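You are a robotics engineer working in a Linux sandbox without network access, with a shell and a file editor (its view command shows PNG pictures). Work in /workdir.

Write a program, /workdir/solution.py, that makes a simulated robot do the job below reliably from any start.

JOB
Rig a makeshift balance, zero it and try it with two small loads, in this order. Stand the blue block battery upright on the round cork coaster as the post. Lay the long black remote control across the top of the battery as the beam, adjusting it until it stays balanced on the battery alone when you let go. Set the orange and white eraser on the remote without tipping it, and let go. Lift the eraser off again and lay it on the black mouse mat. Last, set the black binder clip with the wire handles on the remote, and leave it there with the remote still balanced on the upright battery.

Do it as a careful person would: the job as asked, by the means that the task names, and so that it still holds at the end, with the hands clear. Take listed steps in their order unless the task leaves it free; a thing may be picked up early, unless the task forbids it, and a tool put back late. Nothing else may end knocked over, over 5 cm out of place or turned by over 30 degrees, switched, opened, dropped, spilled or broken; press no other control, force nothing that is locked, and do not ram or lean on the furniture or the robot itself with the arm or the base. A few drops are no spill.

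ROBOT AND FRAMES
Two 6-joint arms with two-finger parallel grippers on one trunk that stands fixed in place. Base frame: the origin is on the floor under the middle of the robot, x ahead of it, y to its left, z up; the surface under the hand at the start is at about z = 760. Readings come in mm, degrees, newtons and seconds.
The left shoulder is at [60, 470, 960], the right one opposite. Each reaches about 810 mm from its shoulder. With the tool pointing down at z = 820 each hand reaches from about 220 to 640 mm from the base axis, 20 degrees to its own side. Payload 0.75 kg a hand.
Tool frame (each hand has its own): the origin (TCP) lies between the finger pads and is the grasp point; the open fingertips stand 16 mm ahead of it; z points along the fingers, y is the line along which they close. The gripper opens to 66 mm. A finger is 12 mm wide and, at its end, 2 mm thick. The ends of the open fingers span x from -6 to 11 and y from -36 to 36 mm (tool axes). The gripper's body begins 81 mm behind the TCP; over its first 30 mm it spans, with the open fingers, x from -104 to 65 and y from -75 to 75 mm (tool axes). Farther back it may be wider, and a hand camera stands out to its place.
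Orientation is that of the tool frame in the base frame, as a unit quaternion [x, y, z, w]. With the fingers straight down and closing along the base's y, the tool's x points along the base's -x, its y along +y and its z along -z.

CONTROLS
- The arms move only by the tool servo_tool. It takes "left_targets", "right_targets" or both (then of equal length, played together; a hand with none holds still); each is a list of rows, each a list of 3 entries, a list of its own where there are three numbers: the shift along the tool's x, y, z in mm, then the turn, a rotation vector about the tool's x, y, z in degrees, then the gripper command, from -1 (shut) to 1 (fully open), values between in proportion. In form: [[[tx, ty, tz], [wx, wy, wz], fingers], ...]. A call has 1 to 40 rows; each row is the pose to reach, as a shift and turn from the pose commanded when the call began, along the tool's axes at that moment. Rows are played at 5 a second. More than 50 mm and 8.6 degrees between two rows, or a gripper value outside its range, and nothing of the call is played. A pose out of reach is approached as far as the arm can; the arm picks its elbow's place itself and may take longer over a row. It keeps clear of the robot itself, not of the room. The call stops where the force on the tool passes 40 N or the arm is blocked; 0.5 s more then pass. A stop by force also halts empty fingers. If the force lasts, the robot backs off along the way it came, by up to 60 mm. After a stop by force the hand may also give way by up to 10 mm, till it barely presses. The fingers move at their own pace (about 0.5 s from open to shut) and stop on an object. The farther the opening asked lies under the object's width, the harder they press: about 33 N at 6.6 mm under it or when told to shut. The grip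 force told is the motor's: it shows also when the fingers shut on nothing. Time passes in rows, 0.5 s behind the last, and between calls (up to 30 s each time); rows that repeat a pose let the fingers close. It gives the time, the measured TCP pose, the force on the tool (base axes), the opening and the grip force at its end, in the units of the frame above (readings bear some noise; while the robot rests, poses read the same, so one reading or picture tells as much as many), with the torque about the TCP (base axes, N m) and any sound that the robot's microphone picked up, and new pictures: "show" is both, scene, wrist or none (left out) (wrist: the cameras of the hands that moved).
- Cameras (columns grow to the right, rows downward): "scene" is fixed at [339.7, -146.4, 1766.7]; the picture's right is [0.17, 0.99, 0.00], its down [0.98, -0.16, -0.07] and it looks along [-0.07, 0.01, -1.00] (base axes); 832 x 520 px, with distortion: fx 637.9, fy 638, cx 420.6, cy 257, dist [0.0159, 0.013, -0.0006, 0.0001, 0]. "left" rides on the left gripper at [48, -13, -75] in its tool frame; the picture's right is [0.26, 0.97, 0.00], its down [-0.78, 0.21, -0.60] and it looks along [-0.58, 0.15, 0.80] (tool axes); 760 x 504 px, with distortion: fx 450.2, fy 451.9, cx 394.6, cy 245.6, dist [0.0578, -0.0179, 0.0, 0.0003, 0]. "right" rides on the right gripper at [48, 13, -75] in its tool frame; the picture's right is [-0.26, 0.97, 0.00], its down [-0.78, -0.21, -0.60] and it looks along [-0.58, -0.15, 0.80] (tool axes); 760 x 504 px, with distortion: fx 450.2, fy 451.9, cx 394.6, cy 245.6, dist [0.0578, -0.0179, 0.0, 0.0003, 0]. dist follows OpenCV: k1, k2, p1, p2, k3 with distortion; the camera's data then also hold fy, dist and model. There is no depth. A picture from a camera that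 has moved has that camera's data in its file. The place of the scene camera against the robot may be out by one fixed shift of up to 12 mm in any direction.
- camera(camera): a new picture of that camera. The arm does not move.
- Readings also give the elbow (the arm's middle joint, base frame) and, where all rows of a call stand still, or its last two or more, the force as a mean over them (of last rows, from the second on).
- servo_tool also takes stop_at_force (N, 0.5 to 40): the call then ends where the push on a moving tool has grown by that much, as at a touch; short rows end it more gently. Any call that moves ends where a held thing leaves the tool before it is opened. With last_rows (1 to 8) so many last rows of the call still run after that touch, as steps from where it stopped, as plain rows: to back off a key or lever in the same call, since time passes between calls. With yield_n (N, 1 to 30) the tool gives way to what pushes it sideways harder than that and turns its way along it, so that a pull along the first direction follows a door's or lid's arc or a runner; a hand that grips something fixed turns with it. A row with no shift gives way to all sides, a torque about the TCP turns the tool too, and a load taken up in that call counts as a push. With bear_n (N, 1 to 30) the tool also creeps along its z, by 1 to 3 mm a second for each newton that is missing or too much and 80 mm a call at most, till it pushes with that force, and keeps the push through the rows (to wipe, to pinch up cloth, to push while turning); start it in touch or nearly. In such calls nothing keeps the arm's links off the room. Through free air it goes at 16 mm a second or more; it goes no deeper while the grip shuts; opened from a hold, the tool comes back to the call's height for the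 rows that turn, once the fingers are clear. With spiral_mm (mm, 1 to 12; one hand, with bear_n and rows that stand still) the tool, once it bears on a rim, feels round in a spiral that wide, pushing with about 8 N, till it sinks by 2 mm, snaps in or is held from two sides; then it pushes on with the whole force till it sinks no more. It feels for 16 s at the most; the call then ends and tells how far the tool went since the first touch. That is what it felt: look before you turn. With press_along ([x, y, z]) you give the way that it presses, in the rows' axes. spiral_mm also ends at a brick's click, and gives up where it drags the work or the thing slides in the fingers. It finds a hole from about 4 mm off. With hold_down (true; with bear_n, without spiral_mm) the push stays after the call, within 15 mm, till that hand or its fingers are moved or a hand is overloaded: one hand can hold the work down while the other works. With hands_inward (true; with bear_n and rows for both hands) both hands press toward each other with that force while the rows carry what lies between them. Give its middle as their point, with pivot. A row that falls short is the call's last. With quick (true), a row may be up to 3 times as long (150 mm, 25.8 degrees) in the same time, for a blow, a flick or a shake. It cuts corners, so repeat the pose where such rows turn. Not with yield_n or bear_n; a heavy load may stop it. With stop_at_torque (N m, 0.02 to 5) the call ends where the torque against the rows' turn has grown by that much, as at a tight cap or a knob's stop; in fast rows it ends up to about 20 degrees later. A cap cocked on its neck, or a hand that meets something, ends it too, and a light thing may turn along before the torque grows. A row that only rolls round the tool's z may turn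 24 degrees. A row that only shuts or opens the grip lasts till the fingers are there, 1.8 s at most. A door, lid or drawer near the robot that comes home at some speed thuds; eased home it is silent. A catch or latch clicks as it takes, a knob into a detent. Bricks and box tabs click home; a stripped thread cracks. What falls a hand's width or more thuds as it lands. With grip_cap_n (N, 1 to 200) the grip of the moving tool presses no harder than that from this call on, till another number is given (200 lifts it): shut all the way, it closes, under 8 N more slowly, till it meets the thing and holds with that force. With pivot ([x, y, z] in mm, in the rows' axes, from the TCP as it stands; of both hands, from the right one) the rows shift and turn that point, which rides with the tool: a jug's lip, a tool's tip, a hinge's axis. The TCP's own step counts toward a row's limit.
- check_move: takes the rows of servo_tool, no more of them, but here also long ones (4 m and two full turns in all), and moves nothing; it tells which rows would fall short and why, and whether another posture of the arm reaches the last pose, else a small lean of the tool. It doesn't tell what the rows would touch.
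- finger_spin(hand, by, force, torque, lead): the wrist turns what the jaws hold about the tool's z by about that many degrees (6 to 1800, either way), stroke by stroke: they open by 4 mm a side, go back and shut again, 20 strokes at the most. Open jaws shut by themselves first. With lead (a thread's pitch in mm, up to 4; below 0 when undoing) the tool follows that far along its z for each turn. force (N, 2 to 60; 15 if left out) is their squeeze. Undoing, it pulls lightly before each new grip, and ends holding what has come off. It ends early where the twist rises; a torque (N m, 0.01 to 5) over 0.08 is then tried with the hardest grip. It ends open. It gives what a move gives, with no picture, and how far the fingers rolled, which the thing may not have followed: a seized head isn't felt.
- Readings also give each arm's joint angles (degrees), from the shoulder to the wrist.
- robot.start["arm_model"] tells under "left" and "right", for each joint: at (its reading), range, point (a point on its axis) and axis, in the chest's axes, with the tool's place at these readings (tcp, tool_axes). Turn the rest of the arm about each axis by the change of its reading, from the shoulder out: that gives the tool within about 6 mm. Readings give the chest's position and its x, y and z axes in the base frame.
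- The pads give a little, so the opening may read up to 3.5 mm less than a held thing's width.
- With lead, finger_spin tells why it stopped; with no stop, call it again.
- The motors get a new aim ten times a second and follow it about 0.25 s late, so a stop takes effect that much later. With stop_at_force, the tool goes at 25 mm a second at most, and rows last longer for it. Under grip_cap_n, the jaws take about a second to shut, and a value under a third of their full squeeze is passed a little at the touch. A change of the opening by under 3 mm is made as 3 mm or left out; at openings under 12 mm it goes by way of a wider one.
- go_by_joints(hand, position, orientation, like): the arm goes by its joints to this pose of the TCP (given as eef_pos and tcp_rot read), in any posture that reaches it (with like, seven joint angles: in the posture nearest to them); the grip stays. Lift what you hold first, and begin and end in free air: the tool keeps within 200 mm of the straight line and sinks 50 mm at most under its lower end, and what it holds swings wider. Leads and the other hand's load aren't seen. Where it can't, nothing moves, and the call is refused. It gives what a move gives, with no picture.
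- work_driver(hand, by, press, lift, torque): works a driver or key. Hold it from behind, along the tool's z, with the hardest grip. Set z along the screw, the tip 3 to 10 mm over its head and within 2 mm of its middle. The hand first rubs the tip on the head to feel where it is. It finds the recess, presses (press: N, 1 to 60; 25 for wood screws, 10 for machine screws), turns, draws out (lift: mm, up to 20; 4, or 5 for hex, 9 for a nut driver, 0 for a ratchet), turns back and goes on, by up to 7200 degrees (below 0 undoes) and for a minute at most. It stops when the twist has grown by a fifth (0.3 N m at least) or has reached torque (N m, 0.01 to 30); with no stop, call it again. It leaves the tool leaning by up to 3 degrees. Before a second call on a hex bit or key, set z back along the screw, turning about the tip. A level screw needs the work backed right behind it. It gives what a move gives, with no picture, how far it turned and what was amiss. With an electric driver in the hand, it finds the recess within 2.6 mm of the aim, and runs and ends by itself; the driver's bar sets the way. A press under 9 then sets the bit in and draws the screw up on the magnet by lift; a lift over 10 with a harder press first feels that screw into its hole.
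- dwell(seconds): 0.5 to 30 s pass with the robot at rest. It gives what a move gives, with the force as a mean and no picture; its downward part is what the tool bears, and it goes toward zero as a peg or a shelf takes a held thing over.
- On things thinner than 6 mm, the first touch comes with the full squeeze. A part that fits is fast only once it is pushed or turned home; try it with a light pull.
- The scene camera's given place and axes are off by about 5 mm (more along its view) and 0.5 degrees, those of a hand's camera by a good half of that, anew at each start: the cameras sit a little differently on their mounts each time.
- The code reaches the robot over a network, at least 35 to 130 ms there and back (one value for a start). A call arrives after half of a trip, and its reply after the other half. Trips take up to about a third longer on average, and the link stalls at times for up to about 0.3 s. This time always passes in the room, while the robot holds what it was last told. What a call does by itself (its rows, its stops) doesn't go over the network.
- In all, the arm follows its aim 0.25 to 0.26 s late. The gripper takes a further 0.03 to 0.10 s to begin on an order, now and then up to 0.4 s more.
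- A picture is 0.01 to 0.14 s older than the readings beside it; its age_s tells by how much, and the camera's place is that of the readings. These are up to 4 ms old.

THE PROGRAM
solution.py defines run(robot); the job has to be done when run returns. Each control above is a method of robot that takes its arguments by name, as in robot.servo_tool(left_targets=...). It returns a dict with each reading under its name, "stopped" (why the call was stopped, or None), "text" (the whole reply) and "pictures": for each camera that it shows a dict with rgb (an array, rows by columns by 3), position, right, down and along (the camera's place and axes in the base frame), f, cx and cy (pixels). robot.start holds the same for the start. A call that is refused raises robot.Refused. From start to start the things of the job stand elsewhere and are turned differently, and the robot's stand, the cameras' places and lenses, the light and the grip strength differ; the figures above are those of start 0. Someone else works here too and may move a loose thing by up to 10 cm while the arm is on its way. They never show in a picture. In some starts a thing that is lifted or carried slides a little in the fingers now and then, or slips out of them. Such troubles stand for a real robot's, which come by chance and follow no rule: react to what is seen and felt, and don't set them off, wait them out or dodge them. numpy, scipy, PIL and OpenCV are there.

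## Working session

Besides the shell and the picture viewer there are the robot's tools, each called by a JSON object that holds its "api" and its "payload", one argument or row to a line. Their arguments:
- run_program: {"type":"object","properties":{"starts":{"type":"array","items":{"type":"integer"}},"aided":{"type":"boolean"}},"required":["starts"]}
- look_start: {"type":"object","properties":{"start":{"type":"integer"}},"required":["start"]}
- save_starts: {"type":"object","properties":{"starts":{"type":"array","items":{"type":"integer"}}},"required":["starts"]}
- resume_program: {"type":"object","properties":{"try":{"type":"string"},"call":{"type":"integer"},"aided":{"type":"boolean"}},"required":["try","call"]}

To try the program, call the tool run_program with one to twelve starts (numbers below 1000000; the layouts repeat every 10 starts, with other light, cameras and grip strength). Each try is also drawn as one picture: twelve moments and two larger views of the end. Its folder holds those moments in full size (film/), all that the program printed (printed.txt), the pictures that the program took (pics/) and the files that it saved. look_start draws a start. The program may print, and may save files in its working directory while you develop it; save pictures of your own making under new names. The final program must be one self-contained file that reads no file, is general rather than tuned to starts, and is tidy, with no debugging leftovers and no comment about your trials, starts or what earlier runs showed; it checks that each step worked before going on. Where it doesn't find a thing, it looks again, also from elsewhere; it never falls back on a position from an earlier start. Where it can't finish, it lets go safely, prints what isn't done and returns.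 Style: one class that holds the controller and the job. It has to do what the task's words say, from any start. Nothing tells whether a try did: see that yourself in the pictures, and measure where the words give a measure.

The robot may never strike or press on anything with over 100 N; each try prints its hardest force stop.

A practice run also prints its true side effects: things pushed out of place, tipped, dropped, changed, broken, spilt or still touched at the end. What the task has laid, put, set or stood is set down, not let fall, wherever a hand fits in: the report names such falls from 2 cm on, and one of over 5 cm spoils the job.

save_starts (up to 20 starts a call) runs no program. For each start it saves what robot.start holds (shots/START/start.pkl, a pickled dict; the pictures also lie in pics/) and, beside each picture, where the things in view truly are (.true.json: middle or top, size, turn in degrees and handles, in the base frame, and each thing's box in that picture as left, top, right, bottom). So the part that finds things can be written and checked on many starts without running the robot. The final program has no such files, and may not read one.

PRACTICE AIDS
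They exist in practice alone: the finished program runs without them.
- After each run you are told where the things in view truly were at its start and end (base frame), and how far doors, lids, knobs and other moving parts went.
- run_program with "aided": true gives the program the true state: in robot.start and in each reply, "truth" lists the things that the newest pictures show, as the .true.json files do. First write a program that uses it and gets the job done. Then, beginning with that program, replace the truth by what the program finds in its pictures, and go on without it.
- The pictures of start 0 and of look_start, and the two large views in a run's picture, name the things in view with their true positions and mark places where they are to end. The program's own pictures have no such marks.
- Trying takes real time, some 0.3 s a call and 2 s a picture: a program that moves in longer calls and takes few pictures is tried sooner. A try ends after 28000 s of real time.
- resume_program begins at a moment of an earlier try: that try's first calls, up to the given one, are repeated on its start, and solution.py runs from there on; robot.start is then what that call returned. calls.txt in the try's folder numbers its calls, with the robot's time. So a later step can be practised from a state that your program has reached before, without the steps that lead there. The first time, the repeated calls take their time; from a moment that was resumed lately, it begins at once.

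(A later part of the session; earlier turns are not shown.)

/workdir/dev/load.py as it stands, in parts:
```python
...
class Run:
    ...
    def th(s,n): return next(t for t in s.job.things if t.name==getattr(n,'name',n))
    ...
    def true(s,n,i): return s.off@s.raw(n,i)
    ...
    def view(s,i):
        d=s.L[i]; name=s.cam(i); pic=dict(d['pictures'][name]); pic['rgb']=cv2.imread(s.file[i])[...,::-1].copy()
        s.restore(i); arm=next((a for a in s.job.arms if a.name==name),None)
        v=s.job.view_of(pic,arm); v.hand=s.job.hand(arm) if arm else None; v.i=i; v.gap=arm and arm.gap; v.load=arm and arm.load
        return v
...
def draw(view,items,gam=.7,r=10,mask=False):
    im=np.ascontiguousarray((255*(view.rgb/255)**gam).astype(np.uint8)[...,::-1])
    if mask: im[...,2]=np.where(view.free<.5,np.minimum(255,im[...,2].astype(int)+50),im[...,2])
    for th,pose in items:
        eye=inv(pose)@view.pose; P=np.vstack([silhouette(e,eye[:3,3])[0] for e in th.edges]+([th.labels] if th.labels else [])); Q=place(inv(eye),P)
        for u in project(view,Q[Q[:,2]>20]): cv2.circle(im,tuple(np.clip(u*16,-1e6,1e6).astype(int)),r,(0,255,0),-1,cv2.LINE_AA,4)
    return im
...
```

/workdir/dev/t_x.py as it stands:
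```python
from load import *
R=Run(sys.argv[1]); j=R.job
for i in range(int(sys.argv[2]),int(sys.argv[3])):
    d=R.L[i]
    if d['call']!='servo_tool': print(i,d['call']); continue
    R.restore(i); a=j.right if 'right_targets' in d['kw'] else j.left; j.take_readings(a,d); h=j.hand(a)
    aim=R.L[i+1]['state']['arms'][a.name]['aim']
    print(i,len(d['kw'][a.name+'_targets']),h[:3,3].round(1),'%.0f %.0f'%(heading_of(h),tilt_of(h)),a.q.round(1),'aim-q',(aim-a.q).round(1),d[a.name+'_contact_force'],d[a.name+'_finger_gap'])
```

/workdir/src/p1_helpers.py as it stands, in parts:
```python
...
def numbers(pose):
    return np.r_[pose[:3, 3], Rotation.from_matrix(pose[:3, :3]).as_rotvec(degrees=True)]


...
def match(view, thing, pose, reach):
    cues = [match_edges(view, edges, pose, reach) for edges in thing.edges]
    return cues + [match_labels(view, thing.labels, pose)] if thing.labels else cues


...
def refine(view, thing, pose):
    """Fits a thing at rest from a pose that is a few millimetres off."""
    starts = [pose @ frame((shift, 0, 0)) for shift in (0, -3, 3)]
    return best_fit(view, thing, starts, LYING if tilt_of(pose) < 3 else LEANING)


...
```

```bash
cd /workdir; head -70 runs/023_start120/trace.txt | cut -c1-200; cat runs/023_start120/printed.txt | head
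```

```text
  0     0 PROGRESS 0
  0     0 clear hands
 45   107 left [-1.0 -0.0  0.1  2.9 -1.1 -0.3  0.0  0.1 -2.4  0.2 -0.3  0.0 -0.6  0.7  5.2 -0.2 -0.2 -0.1] [-4.2 -0.2  5.6  0.4 -0.1 -0.2]
 45   107 right [-1.0 -0.1 -0.5  2.0 -0.5 -1.0 -0.0 -0.1 -2.5  0.3  0.3 -0.0 -1.6 -1.4 -0.8  0.0  0.3  0.2] [ 0.2  0.3 -0.8 -0.5 -0.3 -0.1]
 45   107 views 14 [(0.8, 0.86), (0.78, 0.89), (0.75, 0.91), (0.75, 0.91), (0.71, 0.96), (0.71, 0.92), (0.77, 0.87), (0.9, 0.78), (0.79, 0.72), (0.82, 0.84), (0.9, 0.85), (0.92, 0.87), (0.85, 0.78), (
 45   107 frame off [ 5.1 -0.1 -0.0] 0.10
 48   114   spot right battery 0.98/0.42/0.42 at [ 414.0 -181.2  763.4] -180 tilt 0.1 | true-est [-1.3 -1.0 -0.4] yaw -0 tilt 0
 48   114 plan battery 0.00 cost 55 lean -21 heading 90>90 strain 2 17
 52   126   measure right battery 0.71 at [ 415.9 -181.3  763.5] -90 tilt 0.1 | true-est [-1.1 -0.6 -0.5] yaw -90 tilt 0
 56   133   measure right battery 0.60 at [ 416.5 -182.0  763.9] -90 tilt 0.1 | true-est [-1.8 -1.2 -0.9] yaw -90 tilt 0
 59   138   load battery gap 16.80 loose 0.97 at [ 413.4 -183.6  775.3] -90 tilt 0.7 | true-est [-1.4 -0.1 -0.3] yaw 89 tilt 0
 59   138      tight 0.96
 62   145   load battery gap 16.80 loose 0.97 at [ 413.4 -271.5  783.6] -89 tilt 0.7 | true-est [-1.4 -0.9  0.4] yaw 90 tilt 1
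 62   145      tight 0.97
 79   165 touch 10 steps [ 0.7 -1.3  3.0] > [-0.3 -0.3  0.1]
 80   165   load battery gap 16.80 loose 0.91 at [ 414.1 -273.7  763.5] -90 tilt 0.6 | true-est [-1.5  0.4 -0.5] yaw 90 tilt 0
 80   165      tight 0.94
EVENT 84 179s PREMOVED battery
 84   179 PROGRESS 1
 86   184   spot right coaster 0.84 at [435.3 -60.5 762.8] -2 tilt 0.1 | true-est [-0.2  0.3  0.2] yaw 2 tilt 0
 89   189   spot right battery 0.48/0.30/0.29/0.95/0.73/0.54 at [ 414.4 -272.8  760.4] 1 tilt 2.1 | true-est [ 0.0  0.7  2.6] yaw -1 tilt 0
 93   208   spot right battery 0.77/0.59/0.55 at [ 412.4 -272.1  762.5] 179 tilt 0.0 | true-est [-2.1  0.0  0.5] yaw 1 tilt 0
 93   208 plan battery 0.00 cost 1349 lean 30 heading -1>35 strain 1334 0
 93   208 plan battery 0.00 cost 49 lean -21 heading 89>60 strain 13 0
EVENT 95 217s STOP stopped in row 14 (right hand): the force on the tool passed its limit at 40 N (the readings are from after th
 95   217 clear hands
 98   225 PROGRESS 1
100   230   spot right coaster 0.86 at [435.6 -60.4 762.9] -1 tilt 0.0 | true-est [-0.5  0.3  0.1] yaw 1 tilt 0
103   238   spot right battery 0.82/0.59/0.54 at [ 411.7 -272.1  762.6] 178 tilt 0.0 | true-est [-2.8 -0.0  0.4] yaw 2 tilt 0
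103   238 plan battery 0.00 cost 1297 lean 33 heading -2>35 strain 1277 2
103   238 plan battery 0.00 cost 47 lean -21 heading 88>60 strain 11 0
EVENT 105 247s STOP stopped in row 14 (right hand): the force on the tool passed its limit at 42 N (the readings are from after th
105   247 clear hands
108   255 PROGRESS 1
110   260   spot right coaster 0.84 at [435.5 -60.7 762.7] -1 tilt 0.1 | true-est [-0.4  0.5  0.3] yaw 1 tilt 0
113   268   spot right battery 0.83/0.56/0.54 at [ 411.7 -271.9  762.5] 177 tilt 0.0 | true-est [-2.8  0.2  0.5] yaw 3 tilt 0
113   268 plan battery 0.00 cost 1255 lean 33 heading -3>35 strain 1235 2
113   268 plan battery 0.00 cost 46 lean -21 heading 87>60 strain 10 0
EVENT 115 277s STOP stopped in row 15 (right hand): the force on the tool passed its limit at 42 N (the readings are from after th
115   277 clear hands
118   285 PROGRESS 1
120   290   spot right coaster 0.86 at [435.6 -60.6 763.0] 2 tilt 0.0 | true-est [-0.5  0.5 -0.0] yaw -1 tilt 0
123   298   spot right battery 0.72/0.55/0.55 at [ 411.8 -271.7  762.6] 178 tilt 0.0 | true-est [-2.7  0.4  0.4] yaw 2 tilt 0
123   298 plan battery 0.00 cost 1264 lean 33 heading -2>35 strain 1244 2
123   298 plan battery 0.00 cost 47 lean -21 heading 88>60 strain 11 0
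EVENT 125 305s STOP stopped in row 15 (right hand): the force on the tool passed its limit at 40 N (the readings are from after th
125   305 clear hands
128   313 PROGRESS 1
130   318   spot right coaster 0.84 at [435.2 -60.5 762.8] -0 tilt 0.1 | true-est [-0.1  0.3  0.2] yaw 1 tilt 0
133   326   spot right battery 0.80/0.59/0.54 at [ 412.0 -271.7  762.5] 178 tilt 0.0 | true-est [-2.5  0.4  0.5] yaw 2 tilt 0
133   326 plan battery 0.00 cost 1286 lean 33 heading -2>35 strain 1266 2
133   326 plan battery 0.00 cost 48 lean -21 heading 88>60 strain 12 0
EVENT 135 335s STOP stopped in row 15 (right hand): the force on the tool passed its limit at 40 N (the readings are from after th
135   335 clear hands
138   342 PROGRESS 1
140   348   spot right coaster 0.84 at [435.5 -60.4 762.9] -3 tilt 0.1 | true-est [-0.5  0.3  0.1] yaw 3 tilt 0
143   356   spot right battery 0.78/0.62/0.55 at [ 412.5 -271.8  762.7] 178 tilt 0.0 | true-est [-1.9  0.3  0.3] yaw 2 tilt 0
143   356 plan battery 0.00 cost 1292 lean 33 heading -2>35 strain 1272 2
143   356 plan battery 0.00 cost 48 lean -21 heading 88>60 strain 12 0
EVENT 145 364s STOP stopped in row 15 (right hand): the force on the tool passed its limit at 42 N (the readings are from after th
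145   364 clear hands
148   372 PROGRESS 1
150   377   spot right coaster 0.84 at [435.5 -60.3 762.8] -0 tilt 0.1 | true-est [-0.4  0.2  0.2] yaw 0 tilt 0
153   385   spot right battery 0.78/0.59/0.54 at [ 411.6 -271.8  762.4] 178 tilt 0.0 | true-est [-2.8  0.3  0.6] yaw 2 tilt 0
153   385 plan battery 0.00 cost 1280 lean 33 heading -2>35 strain 1260 2
153   385 plan battery 0.00 cost 47 lean -21 heading 88>60 strain 11 0
EVENT 155 393s STOP stopped in row 16 (right hand): the force on the tool passed its limit at 40 N (the readings are from after th
155   393 clear hands
158   401 PROGRESS 1
160   406   spot right coaster 0.85 at [435.6 -60.4 762.8] 1 tilt 0.1 | true-est [-0.5  0.2  0.2] yaw -1 tilt 0
key 281.0
Setback: stopped in row 14 (right hand): the force on the tool passed its limit at 40 N (the readings are from after the stop); the commanded pose is now the measured one
Setback: stopped in row 14 (right hand): the force on the tool passed its limit at 42 N (the readings are from after the stop); the commanded pose is now the measured one
Setback: stopped in row 15 (right hand): the force on the tool passed its limit at 42 N (the readings are from after the stop); the commanded pose is now the measured one
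Setback: stopped in row 15 (right hand): the force on the tool passed its limit at 40 N (the readings are from after the stop); the commanded pose is now the measured one
Setback: stopped in row 15 (right hand): the force on the tool passed its limit at 40 N (the readings are from after the stop); the commanded pose is now the measured one
Setback: stopped in row 15 (right hand): the force on the tool passed its limit at 42 N (the readings are from after the stop); the commanded pose is now the measured one
Setback: stopped in row 16 (right hand): the force on the tool passed its limit at 40 N (the readings are from after the stop); the commanded pose is now the measured one
Setback: stopped in row 16 (right hand): the force on the tool passed its limit at 41 N (the readings are from after the stop); the commanded pose is now the measured one
Setback: stopped in row 16 (right hand): the force on the tool passed its limit at 42 N (the readings are from after the stop); the commanded pose is now the measured one
```

```bash
cd /workdir; tail -n +20 runs/023_start125/trace.txt | cut -c1-200
```

```text
EVENT 84 179s PREMOVED battery
 84   179 PROGRESS 1
 86   186   spot right coaster 0.84 at [484.3  -7.8 762.9] 0 tilt 0.1 | true-est [-0.4  0.2  0.1] yaw 0 tilt 0
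 89   191   spot right battery 0.45/0.51/0.38/0.90/0.73/0.59 at [ 464.6 -203.4  759.9] -180 tilt 2.3 | true-est [ 0.1 -0.8  3.1] yaw -1 tilt 0
 93   210   spot right battery 0.95/0.41/0.45 at [ 462.5 -201.4  763.3] -180 tilt 0.1 | true-est [-2.1  1.2 -0.3] yaw -1 tilt 0
 93   210 plan battery 0.00 cost 417 lean 36 heading 0>42 strain 396 0
 93   210 plan battery 0.00 cost 123 lean -18 heading 90>120 strain 8 81
 98   226   measure right battery 0.80 at [ 463.5 -205.8  763.4] -89 tilt 0.2 | true-est [-3.1  1.1 -0.4] yaw 89 tilt 0
102   233   measure right battery 0.53 at [ 463.7 -205.6  763.6] -90 tilt 0.3 | true-est [-3.0  0.9 -0.6] yaw 89 tilt 0
105   239   load battery gap 17.00 loose 0.90 at [ 462.3 -206.2  779.5] -90 tilt 0.3 | true-est [-2.5  0.3  0.5] yaw 90 tilt 1
105   239      tight 0.85
107   245   load battery gap 17.00 loose 0.94 at [ 475.4 -134.6  779.9] -60 tilt 0.1 | true-est [-3.6 -0.3 -0.9] yaw 89 tilt 1
107   245      tight 0.94
120   258 touch 11 steps [ 0.8 -1.2  3.0] > [-0.0  0.9  0.7]
121   258   load battery gap 17.00 loose 0.96 at [ 473.9 -135.7  763.7] -60 tilt 0.4 | true-est [-3.4  0.1 -0.6] yaw 89 tilt 0
121   258      tight 0.94
123   266 PROGRESS 1
126   275   spot right coaster 0.84 at [484.4  -7.9 762.8] -0 tilt 0.0 | true-est [-0.5  0.3  0.2] yaw 0 tilt 0
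129   280   spot right battery 1.00/0.62/0.51 at [ 470.8 -133.1  763.4] 31 tilt 0.1 | true-est [ 1.5 -0.4 -0.4] yaw -2 tilt 0
129   280 plan battery 0.00 cost 6 lean 21 heading 31>42 strain 0 0
129   280 plan battery 0.00 cost 6 lean 21 heading 31>42 strain 0 0
133   289   measure right battery 0.96 at [ 470.4 -133.8  762.7] 29 tilt 0.1 | true-est [ 2.3  0.0  0.2] yaw 0 tilt 0
138   298   measure right battery 0.86 at [ 470.4 -133.6  761.7] 28 tilt 0.2 | true-est [ 2.1 -0.1  1.3] yaw 1 tilt 0
141   304   load battery gap 25.80 loose 0.88 at [ 471.1 -133.4  777.7] 29 tilt 0.1 | true-est [ 2.8  0.5  2.3] yaw -0 tilt 1
141   304      tight 0.89
144   312   load battery gap 25.80 loose 0.81 at [485.2  -7.6 785.2] 41 tilt 0.4 | true-est [ 2.5  1.8  0.8] yaw -0 tilt 0
144   312      tight 0.81
144   312   measure right coaster 1.00 at [483.1  -9.3 762.1] 2 tilt 0.0 | true-est [ 0.9  1.6  0.9] yaw -2 tilt 0
157   328 touch 9 steps [ 1.5  0.9  4.1] > [ 0.9  0.3 -0.1]
158   328   load battery gap 25.80 loose 0.79 at [483.5  -8.5 768.0] 44 tilt 0.1 | true-est [ 2.3  1.8  1.0] yaw -0 tilt 0
158   328      tight 0.75
158   328   measure right coaster 0.95 at [483.7  -9.5 761.6] 1 tilt 0.1 | true-est [ 0.2  1.9  1.4] yaw -1 tilt 0
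164   342   spot right battery 0.89/0.46/0.45 at [484.6  -6.9 768.7] 43 tilt 0.0 | true-est [ 0.4  1.5  0.3] yaw 0 tilt 0
164   342 PROGRESS 2
166   352 plan remote control 0.00 cost 9 lean 24 heading -89>-47 strain 0 0
169   361   measure left battery 0.92 at [483.2  -5.6 768.6] 44 tilt 0.0 | true-est [ 0.5 -0.5  0.4] yaw -1 tilt 0
172   370   spot left remote control 0.96 at [ 339.6  165.2  760.1] -88 tilt 0.1 | true-est [-0.7 -0.2  0.4] yaw -1 tilt 0
172   370 plan remote control 0.00 cost 9 lean 24 heading -88>-46 strain 0 0
175   380   measure left remote control 0.82 at [ 338.7  164.3  760.1] -88 tilt 0.1 | true-est [-1.6  0.6  0.4] yaw -0 tilt 0
182   391   measure left remote control 0.85 at [ 339.1  164.5  760.8] -88 tilt 0.1 | true-est [-1.4  0.3 -0.3] yaw -0 tilt 0
196   403 touch 14 steps [-0.5 -0.1  1.6] > [-0.7 -2.6 -1.0]
199   408   load remote control gap 45.60 loose 0.83 at [ 335.1  165.7  776.8] -89 tilt 0.6 | true-est [-1.2  1.3 -0.3] yaw -0 tilt 0
199   408      tight 0.83
EVENT 200 411s STOP stopped in row 6 (left hand): the held thing left the tool; the commanded pose is now the measured one
200   411 clear hands
EVENT 200 411s SLID remote control [-12.0  -4.0 -31.0] tilt 0>0 yaw -179.0>-177.0 at [328.0, 164.0, 769.0]
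208   434   spot right battery 0.91/0.48/0.44 at [484.7  -7.2 768.7] 43 tilt 0.0 | true-est [ 0.5  1.7  0.3] yaw 0 tilt 0
208   434 PROGRESS 2
210   445 plan remote control 0.00 cost 9 lean 24 heading -89>-47 strain 0 0
213   455   measure left battery 0.87 at [482.9  -5.5 768.6] 43 tilt 0.0 | true-est [ 0.6 -0.7  0.4] yaw -0 tilt 0
216   463   spot left remote control 0.96 at [ 331.4  165.6  760.2] -87 tilt 0.0 | true-est [-0.3 -0.1  0.3] yaw 0 tilt 0
216   463 plan remote control 0.00 cost 9 lean 24 heading -87>-47 strain 0 0
EVENT 218 472s MOVED remote control [  6.0  97.0   0.0] tilt 0>0 yaw -177.0>-177.0 at [334.0, 261.0, 769.0]
219   472   measure left remote control 0.24 None
219   472 clear hands
226   494   spot right battery 0.91/0.50/0.44 at [484.7  -6.9 768.7] 43 tilt 0.0 | true-est [ 0.3  1.5  0.3] yaw 0 tilt 0
226   494 PROGRESS 2
228   504 plan remote control 0.00 cost 9 lean 24 heading -87>-47 strain 0 0
231   514   measure left battery 0.89 at [483.3  -5.6 768.6] 44 tilt 0.0 | true-est [ 0.5 -0.4  0.4] yaw -0 tilt 0
234   522   spot left remote control 0.98 at [ 336.8  262.7  759.9] -87 tilt 0.1 | true-est [-0.2  0.1  0.6] yaw 0 tilt 0
236   526   spot left remote control 0.96 at [ 337.0  262.9  760.0] -87 tilt 0.1 | true-est [-0.0 -0.1  0.5] yaw 0 tilt 0
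236   526 plan remote control 0.00 cost 11 lean 24 heading -87>-46 strain 2 0
239   538   measure left remote control 0.90 at [ 336.6  261.1  760.3] -87 tilt 0.1 | true-est [-1.8  0.4  0.2] yaw 0 tilt 0
244   546   measure left remote control 0.91 at [ 336.7  261.6  760.9] -87 tilt 0.1 | true-est [-1.3  0.3 -0.4] yaw 0 tilt 0
254   554 touch 10 steps [ 1.1 -0.7  2.7] > [ 1.9 -1.7 -0.6]
257   560   load remote control gap 45.60 loose 0.87 at [ 334.8  261.2  777.5] -87 tilt 0.7 | true-est [-1.6  1.3 -1.0] yaw 1 tilt 0
257   560      tight 0.90
EVENT 259 570s STOP stopped in row 25 (left hand): the held thing left the tool; the commanded pose is now the measured one
259   570 clear hands
EVENT 259 570s SLID remote control [-35.0   9.0 -14.0] tilt -1>1 yaw -177.0>-160.0 at [337.0, 132.0, 770.0]
267   592   measure right battery 0.93 at [484.7  -7.1 768.7] 42 tilt 0.0 | true-est [ 0.5  1.7  0.3] yaw 1 tilt 0
269   593   spot right battery 0.94/0.54/0.50 at [484.5  -6.8 769.0] 43 tilt 0.0 | true-est [ 0.4  1.3  0.0] yaw 1 tilt 0
269   593 PROGRESS 2
271   603 plan remote control 0.00 cost 22 lean 24 heading -67>-47 strain 13 0
274   613   measure left battery 0.93 at [483.3  -5.3 768.8] 44 tilt 0.0 | true-est [ 0.3 -0.6  0.2] yaw -1 tilt 0
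277   620   spot left remote control 0.89 at [ 341.0  132.6  760.4] -69 tilt 0.1 | true-est [-1.5 -0.1  1.1] yaw -1 tilt 1
277   620 plan remote control 0.00 cost 35 lean 24 heading -69>-46 strain 26 0
280   628   measure left remote control 0.78 at [ 339.8  132.4  761.5] -69 tilt 0.1 | true-est [-1.2  1.2 -0.0] yaw -1 tilt 1
285   637   measure left remote control 0.56 at [ 339.7  132.3  762.2] -69 tilt 0.2 | true-est [-1.2  1.2 -0.7] yaw -1 tilt 1
295   645 touch 10 steps [-0.2  0.4  1.9] > [-1.5 -0.8 -2.4]
298   650   load remote control gap 45.60 loose 0.81 at [ 337.6  133.7  775.1] -70 tilt 0.7 | true-est [-0.9  1.2 -0.6] yaw 0 tilt 1
298   650      tight 0.81
EVENT 300 658s STOP stopped in row 18 (left hand): the held thing left the tool; the commanded pose is now the measured one
300   658 clear hands
EVENT 300 658s SLID remote control [-34.0 -16.0 -18.0] tilt 1>4 yaw -160.0>-162.0 at [323.0, 42.0, 770.0]
308   682   measure right battery 0.93 at [484.7  -6.7 768.9] 43 tilt 0.1 | true-est [ 0.2  1.4  0.1] yaw 1 tilt 0
310   684   spot right battery 0.93/0.57/0.50 at [484.3  -7.1 769.2] 42 tilt 0.0 | true-est [ 0.7  1.4 -0.2] yaw 1 tilt 0
310   684 PROGRESS 2
312   693 plan remote control 0.00 cost 78 lean 24 heading -57>-48 strain 69 0
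315   703   measure left battery 0.91 at [483.0  -5.2 769.0] 44 tilt 0.0 | true-est [ 0.4 -0.8 -0.0] yaw -0 tilt 0
318   710   spot left remote control 0.79 at [ 327.4   42.5  760.2] -71 tilt 0.1 | true-est [-1.6 -0.2  1.3] yaw -0 tilt 4
318   710 plan remote control 0.00 cost 9 lean 24 heading -71>-46 strain 0 0
321   720   measure left remote control 0.65 at [ 327.1   42.0  761.2] -72 tilt 0.1 | true-est [-1.9  0.2  0.3] yaw -0 tilt 4
327   729   measure left remote control 0.56 at [ 326.8   42.3  761.9] -72 tilt 0.1 | true-est [-1.6  0.5 -0.4] yaw -0 tilt 4
339   739 touch 12 steps [ 1.1  0.5  2.6] > [ 1.3  0.1  0.6]
342   744   load remote control gap 45.60 loose 0.72 at [ 327.9   44.3  778.3] -73 tilt 1.3 | true-est [-0.6 -0.0 -0.8] yaw -0 tilt 4
342   744      tight 0.55
EVENT 342 744s refit remote control [-0.8  0.3  1.7  0.4 -1.1 -0.4]
350   768   load remote control gap 45.60 loose 0.79 at [482.4  -4.8 832.8] -46 tilt 0.3 | true-est [ 0.2  0.6 -1.3] yaw 0 tilt 3
350   768      tight 0.76
351   768   measure right battery 0.75 at [484.9  -7.3 768.9] 36 tilt 0.0 | true-est [ 0.2  1.9  0.1] yaw 7 tilt 0
372   792 touch 14 steps [ 1.4 -0.0  3.0] > [ 1.6  0.1  1.1]
373   792   load remote control gap 45.60 loose 0.78 at [484.2  -6.3 818.6] -47 tilt 0.2 | true-est [ 0.7  0.3 -1.1] yaw -0 tilt 3
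373   792      tight 0.75
374   792   measure right battery 0.59 at [484.8  -7.1 768.8] 45 tilt 0.0 | true-est [ 0.4  0.3  0.2] yaw -1 tilt 0
381   813   spot right remote control 0.73 at [487.0  -5.5 817.3] -47 tilt 0.0 | true-est [-1.4 -1.6  0.2] yaw -0 tilt 0
381   813 PROGRESS 3
383   819   spot right eraser 0.86/0.50 at [ 384.4    1.8  763.5] 91 tilt 0.0 | true-est [ 0.3  0.5 -0.5] yaw -1 tilt 0
383   819 plan eraser 0.00 cost 9 lean 24 heading 91>43 strain 0 0
383   819 plan eraser 0.00 cost 9 lean 24 heading 91>43 strain 0 0
386   829   measure right eraser 0.88 at [385.2  -0.4 763.3] 90 tilt 0.1 | true-est [ 2.5  1.3 -0.3] yaw -0 tilt 0
393   840   measure right eraser 0.33 None
393   840 clear hands
399   860   spot right remote control 0.78 at [487.3  -6.1 817.0] -47 tilt 0.0 | true-est [-2.0 -1.4  0.5] yaw -0 tilt 0
399   860 PROGRESS 3
401   866   spot right eraser 0.86/0.54 at [ 384.1    1.7  763.4] 91 tilt 0.0 | true-est [ 0.4  0.2 -0.4] yaw -1 tilt 0
401   866 plan eraser 0.00 cost 9 lean 24 heading 91>43 strain 0 0
401   866 plan eraser 0.00 cost 9 lean 24 heading 91>43 strain 0 0
404   876   measure right eraser 0.87 at [385.3  -0.5 763.4] 90 tilt 0.1 | true-est [ 2.6  1.5 -0.4] yaw -0 tilt 0
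414   892   measure right eraser 0.36 None
414   892 clear hands
420   912   spot right remote control 0.76 at [487.3  -5.9 816.7] -47 tilt 0.0 | true-est [-1.9 -1.5  0.8] yaw 0 tilt 0
420   912 PROGRESS 3
422   917   spot right eraser 0.85/0.46 at [ 384.3    2.3  763.5] 91 tilt 0.0 | true-est [-0.2  0.5 -0.5] yaw -1 tilt 0
422   917 plan eraser 0.00 cost 9 lean 24 heading 91>43 strain 0 0
422   917 plan eraser 0.00 cost 9 lean 24 heading 91>43 strain 0 0
425   927   measure right eraser 0.81 at [385.4  -0.6 763.3] 90 tilt 0.1 | true-est [ 2.6  1.6 -0.3] yaw 0 tilt 0
432   938   measure right eraser 0.36 None
432   938 clear hands
438   957   spot right remote control 0.75 at [487.4  -5.7 816.7] -47 tilt 0.0 | true-est [-1.8 -1.7  0.8] yaw 0 tilt 0
438   957 PROGRESS 3
440   964   spot right eraser 0.85/0.49 at [ 384.4    2.3  763.5] 91 tilt 0.0 | true-est [-0.3  0.5 -0.5] yaw -1 tilt 0
440   964 plan eraser 0.00 cost 9 lean 24 heading 91>43 strain 0 0
440   964 plan eraser 0.00 cost 9 lean 24 heading 91>43 strain 0 0
443   973   measure right eraser 0.80 at [385.3  -0.6 763.3] 90 tilt 0.1 | true-est [ 2.7  1.4 -0.3] yaw 0 tilt 0
453   990   measure right eraser 0.31 None
453   990 clear hands
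459  1009   spot right remote control 0.75 at [487.4  -5.6 816.6] -46 tilt 0.0 | true-est [-1.7 -1.8  0.9] yaw -0 tilt 0
459  1009 PROGRESS 3
461  1016   spot right eraser 0.86/0.55 at [ 383.9    2.4  763.4] 91 tilt 0.0 | true-est [-0.3  0.1 -0.4] yaw -1 tilt 0
461  1016 plan eraser 0.00 cost 9 lean 24 heading 91>44 strain 0 0
461  1016 plan eraser 0.00 cost 9 lean 24 heading 91>44 strain 0 0
464  1026   measure right eraser 0.80 at [385.2  -0.6 763.3] 90 tilt 0.1 | true-est [ 2.6  1.3 -0.3] yaw 0 tilt 0
472  1039   measure right eraser 0.34 None
472  1039 clear hands
```

View /workdir/runs/023_start120/film.png

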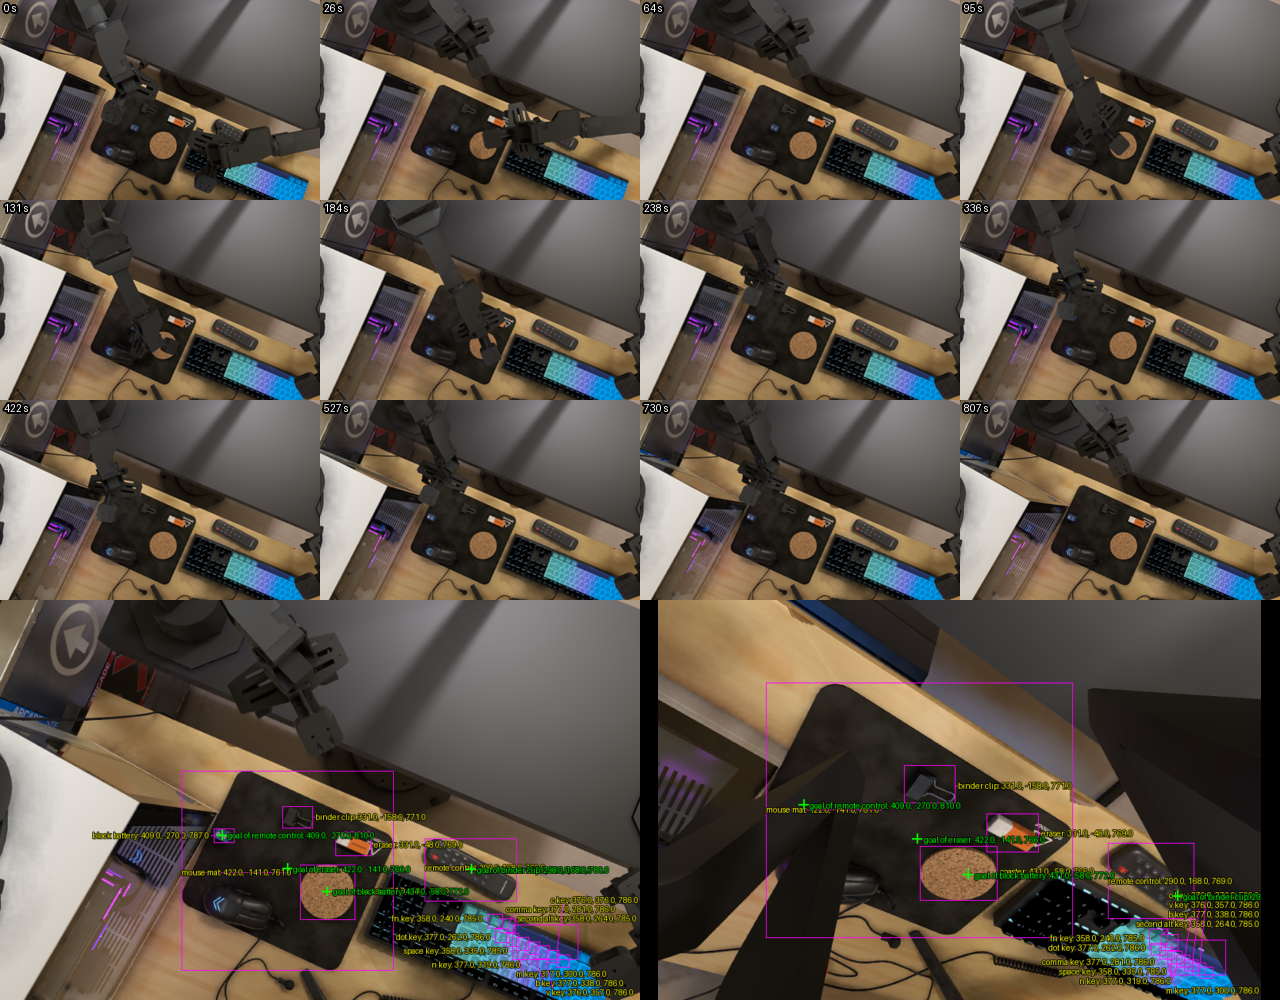

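```bash
cd /workdir/dev; python3 t_x.py 023_start120 84 108
```

```text
84 24 [ 169.60 -232.20  992.60] 50 1 [ 66.70 -16.40 117.60  -2.70  79.70  16.60] aim-q [-0.40  0.40 -0.20  0.40 -0.10 -0.30] [-2.2, -2.5, 0.3] 65.8
85 23 [ 365.10 -108.60  895.30] 47 5 [51.10 24.70 84.50 -2.50 67.80  3.80] aim-q [-0.20 -0.50  0.10  0.10 -0.20 -0.30] [-1.1, -1.3, 0.1] 65.8
86 camera
87 12 [ 354.30 -210.20  882.60] 39 5 [ 42.60  11.50 107.40  -2.40  57.80   3.50] aim-q [-0.20 -0.80  0.30 -0.00 -0.10 -0.10] [3.8, 4.1, -3.3] 65.8
88 5 [ 355.80 -209.90  873.60] 39 5 [ 42.50  12.20 108.40  -2.30  55.40   3.40] aim-q [-0.00 -0.50  0.50 -0.10 -0.20 -0.00] [3.7, 4.6, 0.9] 65.8
89 camera
90 5 [ 356.20 -211.20  883.00] 39 5 [ 42.40  11.40 107.50  -2.40  57.40   3.30] aim-q [ 0.10 -0.80  0.30 -0.00 -0.10  0.10] [-2.9, -3.5, -4.2] 65.8
91 22 [ 316.50 -257.10  887.50] -1 25 [ 52.40  -5.40 132.20 -32.30  41.90  74.30] aim-q [-0.10  0.10 -0.10  0.20  0.10 -0.50] [2.5, 4.5, -0.1] 65.8
92 8 [ 316.50 -256.20  840.80] -1 25 [ 52.40   1.70 135.30 -39.30  33.80  82.80] aim-q [-0.10  0.00  0.20 -0.10 -0.10  0.10] [-1.9, -2.3, 0.5] 65.8
93 camera
94 8 [ 314.70 -257.40  883.70] -1 25 [ 52.70  -4.70 132.20 -32.30  42.20  74.10] aim-q [-0.30 -0.10 -0.20  0.10 -0.20 -0.30] [-3.4, -4.2, -4.7] 36.0
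95 40 [ 319.00 -255.60  886.60] 8 16 [ 44.20  -4.00 128.10 -11.50  43.20  42.30] aim-q [ 0.00  0.00  0.00  0.00  0.00  0.00] [-3.2, 1.6, -0.2] 33.1
96 5 [ 272.40  314.60  994.00] -34 1 [ 36.60 -16.70 117.50  -2.20  79.70   2.20] aim-q [ 0.20  0.60 -0.30 -0.30  0.10  0.10] [-0.1, 0.1, -0.1] 66.1
97 5 [ 319.80 -256.40  886.40] 8 16 [ 44.50  -4.00 128.30 -12.70  43.00  43.20] aim-q [-0.30  0.00 -0.20  1.20  0.20 -0.80] [1.4, 2.9, 3.5] 33.1
98 21 [ 169.20 -233.50  985.40] 51 1 [ 67.10 -15.70 118.40  -3.20  79.20  16.40] aim-q [-1.00  0.10 -1.10  1.20  0.50 -0.40] [-1.1, -3.3, -4.9] 66.1
99 23 [ 367.00 -108.40  895.00] 48 5 [51.10 24.70 84.60 -3.00 67.30  3.60] aim-q [-0.70 -0.40 -0.50  1.10  0.40 -0.40] [5.5, 8.6, 1.8] 66.1
100 camera
101 24 [ 315.20 -258.40  885.90] -1 25 [ 52.80  -5.20 132.40 -32.80  42.40  74.60] aim-q [ 0.00 -0.20 -0.50  0.90  0.30 -0.20] [3.8, 4.1, 1.3] 66.1
102 8 [ 313.00 -257.40  843.20] -0 25 [ 53.10   0.90 135.80 -39.70  34.40  83.20] aim-q [-0.10 -0.20 -0.80  1.60  0.50 -0.60] [-2.6, -2.9, -1.4] 66.1
103 camera
104 8 [ 312.30 -257.20  883.20] -0 25 [ 53.40  -5.00 132.80 -33.20  42.00  75.20] aim-q [-0.40 -0.50 -0.80  1.30  0.60 -1.00] [0.9, 1.1, -1.9] 33.1
105 40 [ 320.50 -255.30  886.80] 10 16 [ 44.20  -3.80 127.90 -11.80  43.10  40.30] aim-q [ 0.00  0.00  0.00  0.00  0.00  0.00] [6.1, 4.4, 2.8] 33.1
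106 5 [ 272.40  314.60  993.90] -34 1 [ 36.60 -16.70 117.50  -2.20  79.70   2.20] aim-q [ 0.20  0.60 -0.30 -0.30  0.10  0.10] [-0.4, -0.8, 3.0] 66.1
107 5 [ 320.00 -255.90  886.20] 10 16 [ 44.40  -3.90 128.10 -12.20  43.10  40.80] aim-q [-0.20  0.00  0.00 -0.00 -0.10 -0.40] [4.6, 4.3, 1.2] 33.1
```

```bash
cd /workdir/dev; cat > t_v.py <<'E'
from load import *
R=Run('023_start125'); j=R.job
ims=[]
for i in (386,393,414,432):
    v=R.view(i); th=j.eraser
    m,p=refine(v,th,th.pose)
    print(i,m,numbers(inv(th.pose)@p),numbers(inv(th.pose)@R.true(th,i)), 'hand',numbers(inv(th.pose)@v.hand),v.gap)
    for st in (th.pose,R.true(th,i)): print('   ',[ (round((abs(a)<1.2).sum()/max(c,40),2),c) for a,b,c in match(v,th,st,4)])
    ims.append(draw(v,[(th,p)],mask=True))
cv2.imwrite('/tmp/a.png',np.vstack([np.hstack(ims[:2]),np.hstack(ims[2:])]))
E
python3 t_v.py
```

```text
386 0.8760262725779967 [-2.22 -0.77 -0.26  0.00 -0.03 -0.44] [ 0.30  0.51 -0.53 -0.00  0.02 -0.55] hand [-17.79  -0.76  30.56  -0.40 -23.76  -0.06] 36.0
    [(np.float64(0.15), 116), (np.float64(0.0), 42)]
    [(np.float64(0.05), 116), (np.float64(0.02), 42)]
393 0.3255336617405583 [-0.37  0.15 -0.00  0.01 -0.03  0.56] [ 2.51  1.31 -0.28 -0.00  0.05 -0.11] hand [  0.88  -0.52   4.85  -0.07 -24.29   0.27] 36.0
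    [(np.float64(0.51), 116), (np.float64(0.31), 42)]
    [(np.float64(0.07), 116), (np.float64(0.0), 42)]
414 0.3633004926108374 [-0.30  0.49 -0.15  0.00 -0.05  0.24] [ 2.59  1.46 -0.37 -0.00  0.07 -0.03] hand [ -0.01   0.55   3.93   0.12 -23.80   0.20] 36.0
    [(np.float64(0.5), 116), (np.float64(0.38), 42)]
    [(np.float64(0.06), 116), (np.float64(0.0), 42)]
432 0.3622742200328407 [-0.14  0.69 -0.09  0.00 -0.06  0.75] [ 2.63  1.58 -0.32 -0.00  0.07  0.18] hand [ -0.01   0.58   3.80  -0.01 -24.11   0.23] 36.0
    [(np.float64(0.48), 116), (np.float64(0.1), 42)]
    [(np.float64(0.03), 116), (np.float64(0.0), 42)]
```

View /tmp/a.png

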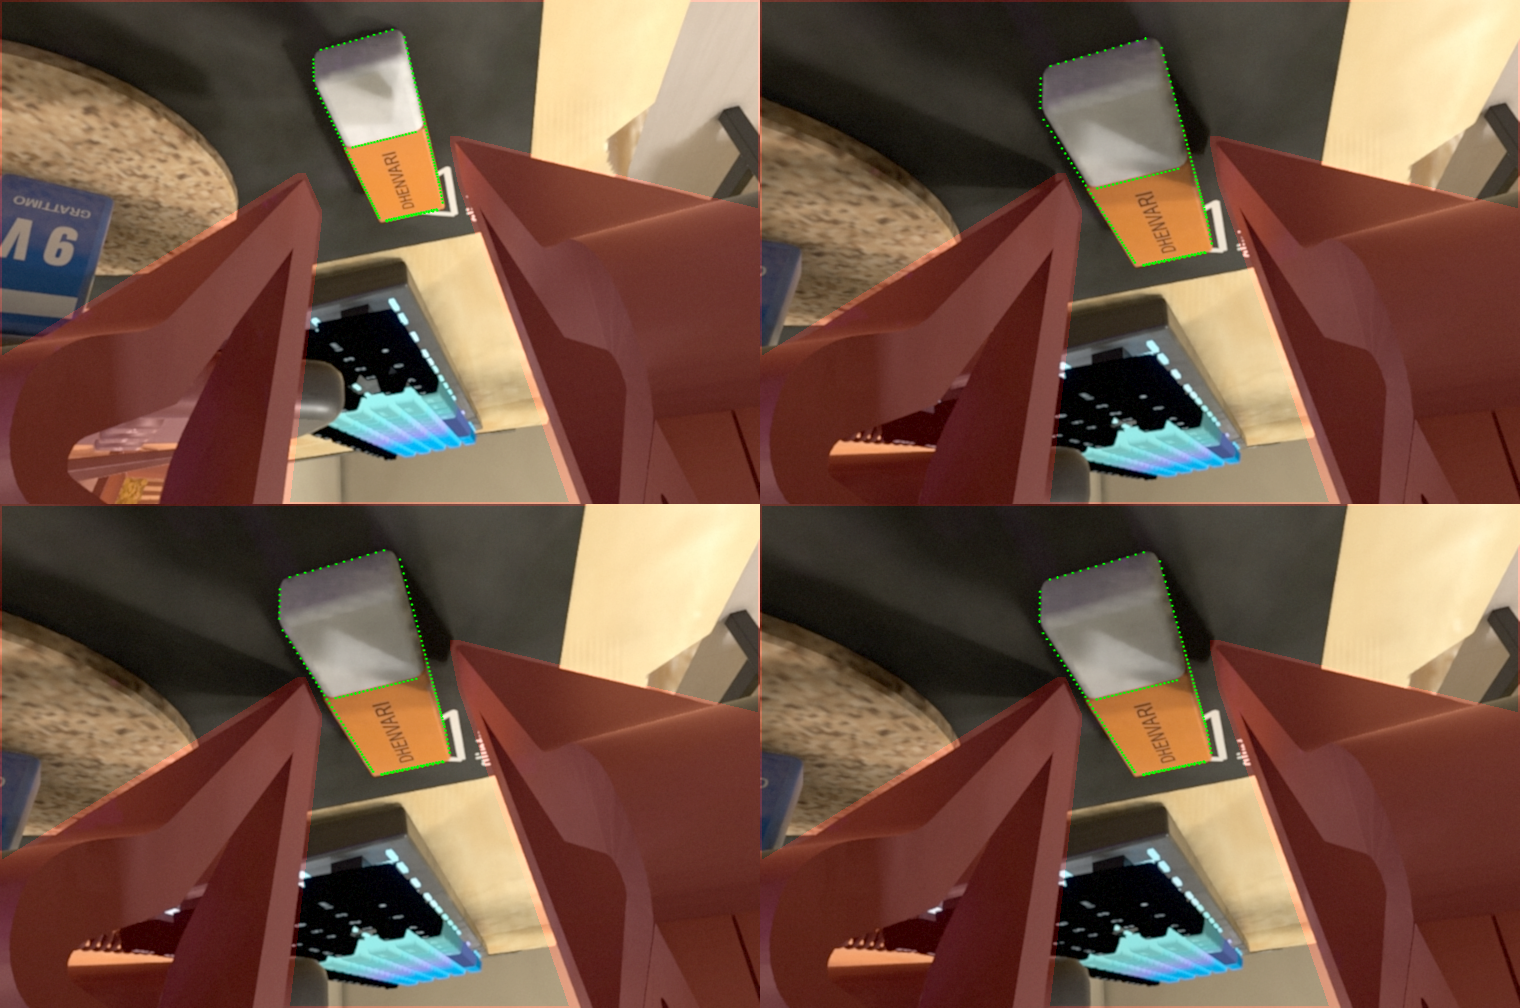

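```bash
cd /workdir/runs; for d in 01[2-9]_* 02*; do grep -H -E "EVENT.*(SLID|left the tool|INJECT|MOVED)" $d/trace.txt 2>/dev/null | cut -c1-150 | sed 's/trace.txt:EVENT//' | head -8; done | grep -v -E "^(016|017|018|019|020)" | head -90
```

```text
014_start5/ 63 142s SLID battery [-0.0  5.0 -1.0] tilt 0>1 yaw -90.0>-49.0 at [481.0, -10.0, 809.0]
014_start5/ 151 318s SLID eraser [-2.0 -3.0 -1.0] tilt 0>0 yaw -90.0>-136.0 at [485.0, -6.0, 859.0]
014_start5/ 234 462s SLID binder clip [-2.0 -4.0 -3.0] tilt 0>6 yaw 0.0>-47.0 at [495.0, -2.0, 860.0]
014_start7/ 110 237s SLID remote control [-2.0  4.0 -0.0] tilt 0>0 yaw 5.0>42.0 at [482.0, -9.0, 839.0]
014_start7/ 250 478s SLID binder clip [-2.0  2.0 -2.0] tilt 0>6 yaw 0.0>-48.0 at [494.0, -3.0, 855.0]
014_start9/ 70 151s SLID battery [ 3.0  3.0 -1.0] tilt 0>1 yaw -90.0>-52.0 at [482.0, -60.0, 811.0]
014_start9/ 117 248s SLID remote control [-4.0  5.0 -0.0] tilt 0>0 yaw -10.0>41.0 at [484.0, -55.0, 840.0]
014_start9/ 166 329s SLID eraser [-4.0  1.0 -1.0] tilt 0>1 yaw -90.0>-138.0 at [485.0, -58.0, 847.0]
014_start9/ 251 469s SLID binder clip [-3.0  2.0 -2.0] tilt 0>6 yaw 0.0>-49.0 at [495.0, -52.0, 855.0]
015_start101/ 160 341s SLID eraser [ 0.0  0.0 -0.0] tilt 0>1 yaw -90.0>-90.0 at [329.0, 0.0, 780.0]
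015_start101/ 162 354s SLID eraser [-1.0  1.0  1.0] tilt -7>7 yaw -90.0>-143.0 at [433.0, -4.0, 860.0]
015_start101/ 171 365s MOVED remote control [ 1.0  1.0 -3.0] tilt 0>7 yaw 38.0>38.0 at [432.0, -5.0, 826.0]
015_start101/ 173 366s MOVED remote control [ 0.0  0.0  0.0] tilt 7>12 yaw 38.0>38.0 at [432.0, -5.0, 826.0]
015_start101/ 173 366s SLID eraser [ 0.0 -1.0  1.0] tilt 7>12 yaw -143.0>-143.0 at [438.0, -1.0, 839.0]
015_start101/ 178 371s MOVED remote control [ 5.0  4.0 -1.0] tilt 12>14 yaw 38.0>37.0 at [437.0, -1.0, 825.0]
015_start101/ 179 371s SLID eraser [ 0.0  0.0  1.0] tilt 12>13 yaw -143.0>-143.0 at [437.0, -2.0, 840.0]
015_start101/ 181 381s MOVED battery [ 16.0 -31.0   0.0] tilt 1>0 yaw -53.0>-77.0 at [448.0, -39.0, 793.0]
015_start106/ 195 408s STOP stopped in row 9 (right hand): the held thing left the tool; the commanded pose is now the measured one
015_start106/ 195 408s SLID eraser [-18.0   1.0 -61.0] tilt 0>0 yaw -90.0>-90.0 at [329.0, -1.0, 769.0]
015_start106/ 290 583s MOVED binder clip [-2.0 87.0  0.0] tilt 0>0 yaw 0.0>0.0 at [328.0, -23.0, 771.0]
015_start109/ 205 442s SLID battery [ 1.0  2.0 -4.0] tilt 1>0 yaw -89.0>-52.0 at [482.0, -58.0, 800.0]
021_start100/ 76 194s SLID battery [-1.0  1.0 -4.0] tilt 0>1 yaw -90.0>-53.0 at [429.0, -61.0, 796.0]
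021_start100/ 108 261s MOVED remote control [ 11.0  44.0   0.0] tilt 0>0 yaw 175.0>174.0 at [301.0, 212.0, 769.0]
021_start100/ 139 348s SLID remote control [-3.0 -0.0 -5.0] tilt 0>0 yaw 174.0>-154.0 at [296.0, -23.0, 790.0]
021_start113/ 107 230s INJECT ('remote control', 0.85, 0, 10, 0, 0)
021_start113/ 108 232s SLID remote control [-13.0 -18.0 -31.0] tilt 0>4 yaw 13.0>11.0 at [276.0, -8.0, 771.0]
021_start113/ 177 364s MOVED remote control [ 0.0  0.0  0.0] tilt 4>0 yaw 34.0>34.0 at [431.0, -60.0, 826.0]
021_start114/ 109 246s INJECT ('remote control', 0.5, 0, 0, 0, 0)
021_start114/ 110 249s SLID remote control [ -8.0   9.0 -63.0] tilt 0>3 yaw -172.0>-149.0 at [377.0, 7.0, 781.0]
021_start114/ 175 425s SLID remote control [-2.0 -1.0 -7.0] tilt 0>1 yaw -172.0>-139.0 at [430.0, -10.0, 837.0]
021_start117/ 107 244s INJECT ('remote control', 0.9, 0, 0, 0, 0)
021_start117/ 108 247s MOVED battery [ 7.0  5.0  0.0] tilt 0>0 yaw -48.0>-59.0 at [488.0, -4.0, 793.0]
021_start117/ 108 247s SLID remote control [-15.0 -55.0 -66.0] tilt 0>175 yaw 5.0>-132.0 at [435.0, -54.0, 779.0]
021_start118/ 219 422s SLID eraser [-0.0 -2.0  4.0] tilt -1>0 yaw -139.0>179.0 at [474.0, -137.0, 769.0]
021_start118/ 250 484s INJECT ('binder clip', 0.55, 0, 0, 0, 0)
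021_start118/ 250 484s SLID binder clip [-2.0  1.0 -5.0] tilt 0>4 yaw 0.0>-26.0 at [443.0, -46.0, 857.0]
021_start118/ 251 487s SLID binder clip [-35.0  -1.0 -75.0] tilt 4>6 yaw -26.0>-26.0 at [443.0, -46.0, 774.0]
021_start118/ 276 547s SLID binder clip [-0.0 -0.0 -0.0] tilt 7>6 yaw -26.0>-27.0 at [444.0, -45.0, 790.0]
021_start118/ 281 561s SLID binder clip [-0.0  1.0 -1.0] tilt -2>6 yaw -27.0>-48.0 at [489.0, -1.0, 851.0]
021_start118/ 317 607s MOVED remote control [ 1.0  1.0  0.0] tilt 0>4 yaw -138.0>-139.0 at [481.0, -9.0, 826.0]
021_start118/ 324 613s MOVED remote control [ 0.0  0.0  0.0] tilt 4>0 yaw -139.0>-139.0 at [481.0, -9.0, 826.0]
022_start123/ 122 263s SLID remote control [-3.0 -0.0 -6.0] tilt 0>1 yaw 13.0>25.0 at [296.0, -21.0, 833.0]
022_start125/ 125 280s SLID remote control [-0.0 -0.0 -4.0] tilt 0>0 yaw -179.0>-138.0 at [482.0, -9.0, 826.0]
023_start120/ 84 179s PREMOVED battery
023_start123/ 56 135s STOP stopped in row 10 (right hand): the held thing left the tool; the commanded pose is now the measured one
023_start123/ 56 135s SLID eraser [ -4.0  -0.0 -12.0] tilt 0>0 yaw -90.0>-90.0 at [330.0, -52.0, 769.0]
023_start125/ 59 142s SLID battery [ 2.0 -0.0 -8.0] tilt 1>1 yaw -90.0>-90.0 at [458.0, -132.0, 787.0]
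023_start125/ 84 179s PREMOVED battery
023_start125/ 200 411s STOP stopped in row 6 (left hand): the held thing left the tool; the commanded pose is now the measured one
023_start125/ 200 411s SLID remote control [-12.0  -4.0 -31.0] tilt 0>0 yaw -179.0>-177.0 at [328.0, 164.0, 769.0]
023_start125/ 218 472s MOVED remote control [  6.0  97.0   0.0] tilt 0>0 yaw -177.0>-177.0 at [334.0, 261.0, 769.0]
023_start125/ 259 570s STOP stopped in row 25 (left hand): the held thing left the tool; the commanded pose is now the measured one
023_start125/ 259 570s SLID remote control [-35.0   9.0 -14.0] tilt -1>1 yaw -177.0>-160.0 at [337.0, 132.0, 770.0]
023_start125/ 300 658s STOP stopped in row 18 (left hand): the held thing left the tool; the commanded pose is now the measured one
023_start129/ 84 186s PREMOVED binder clip
```

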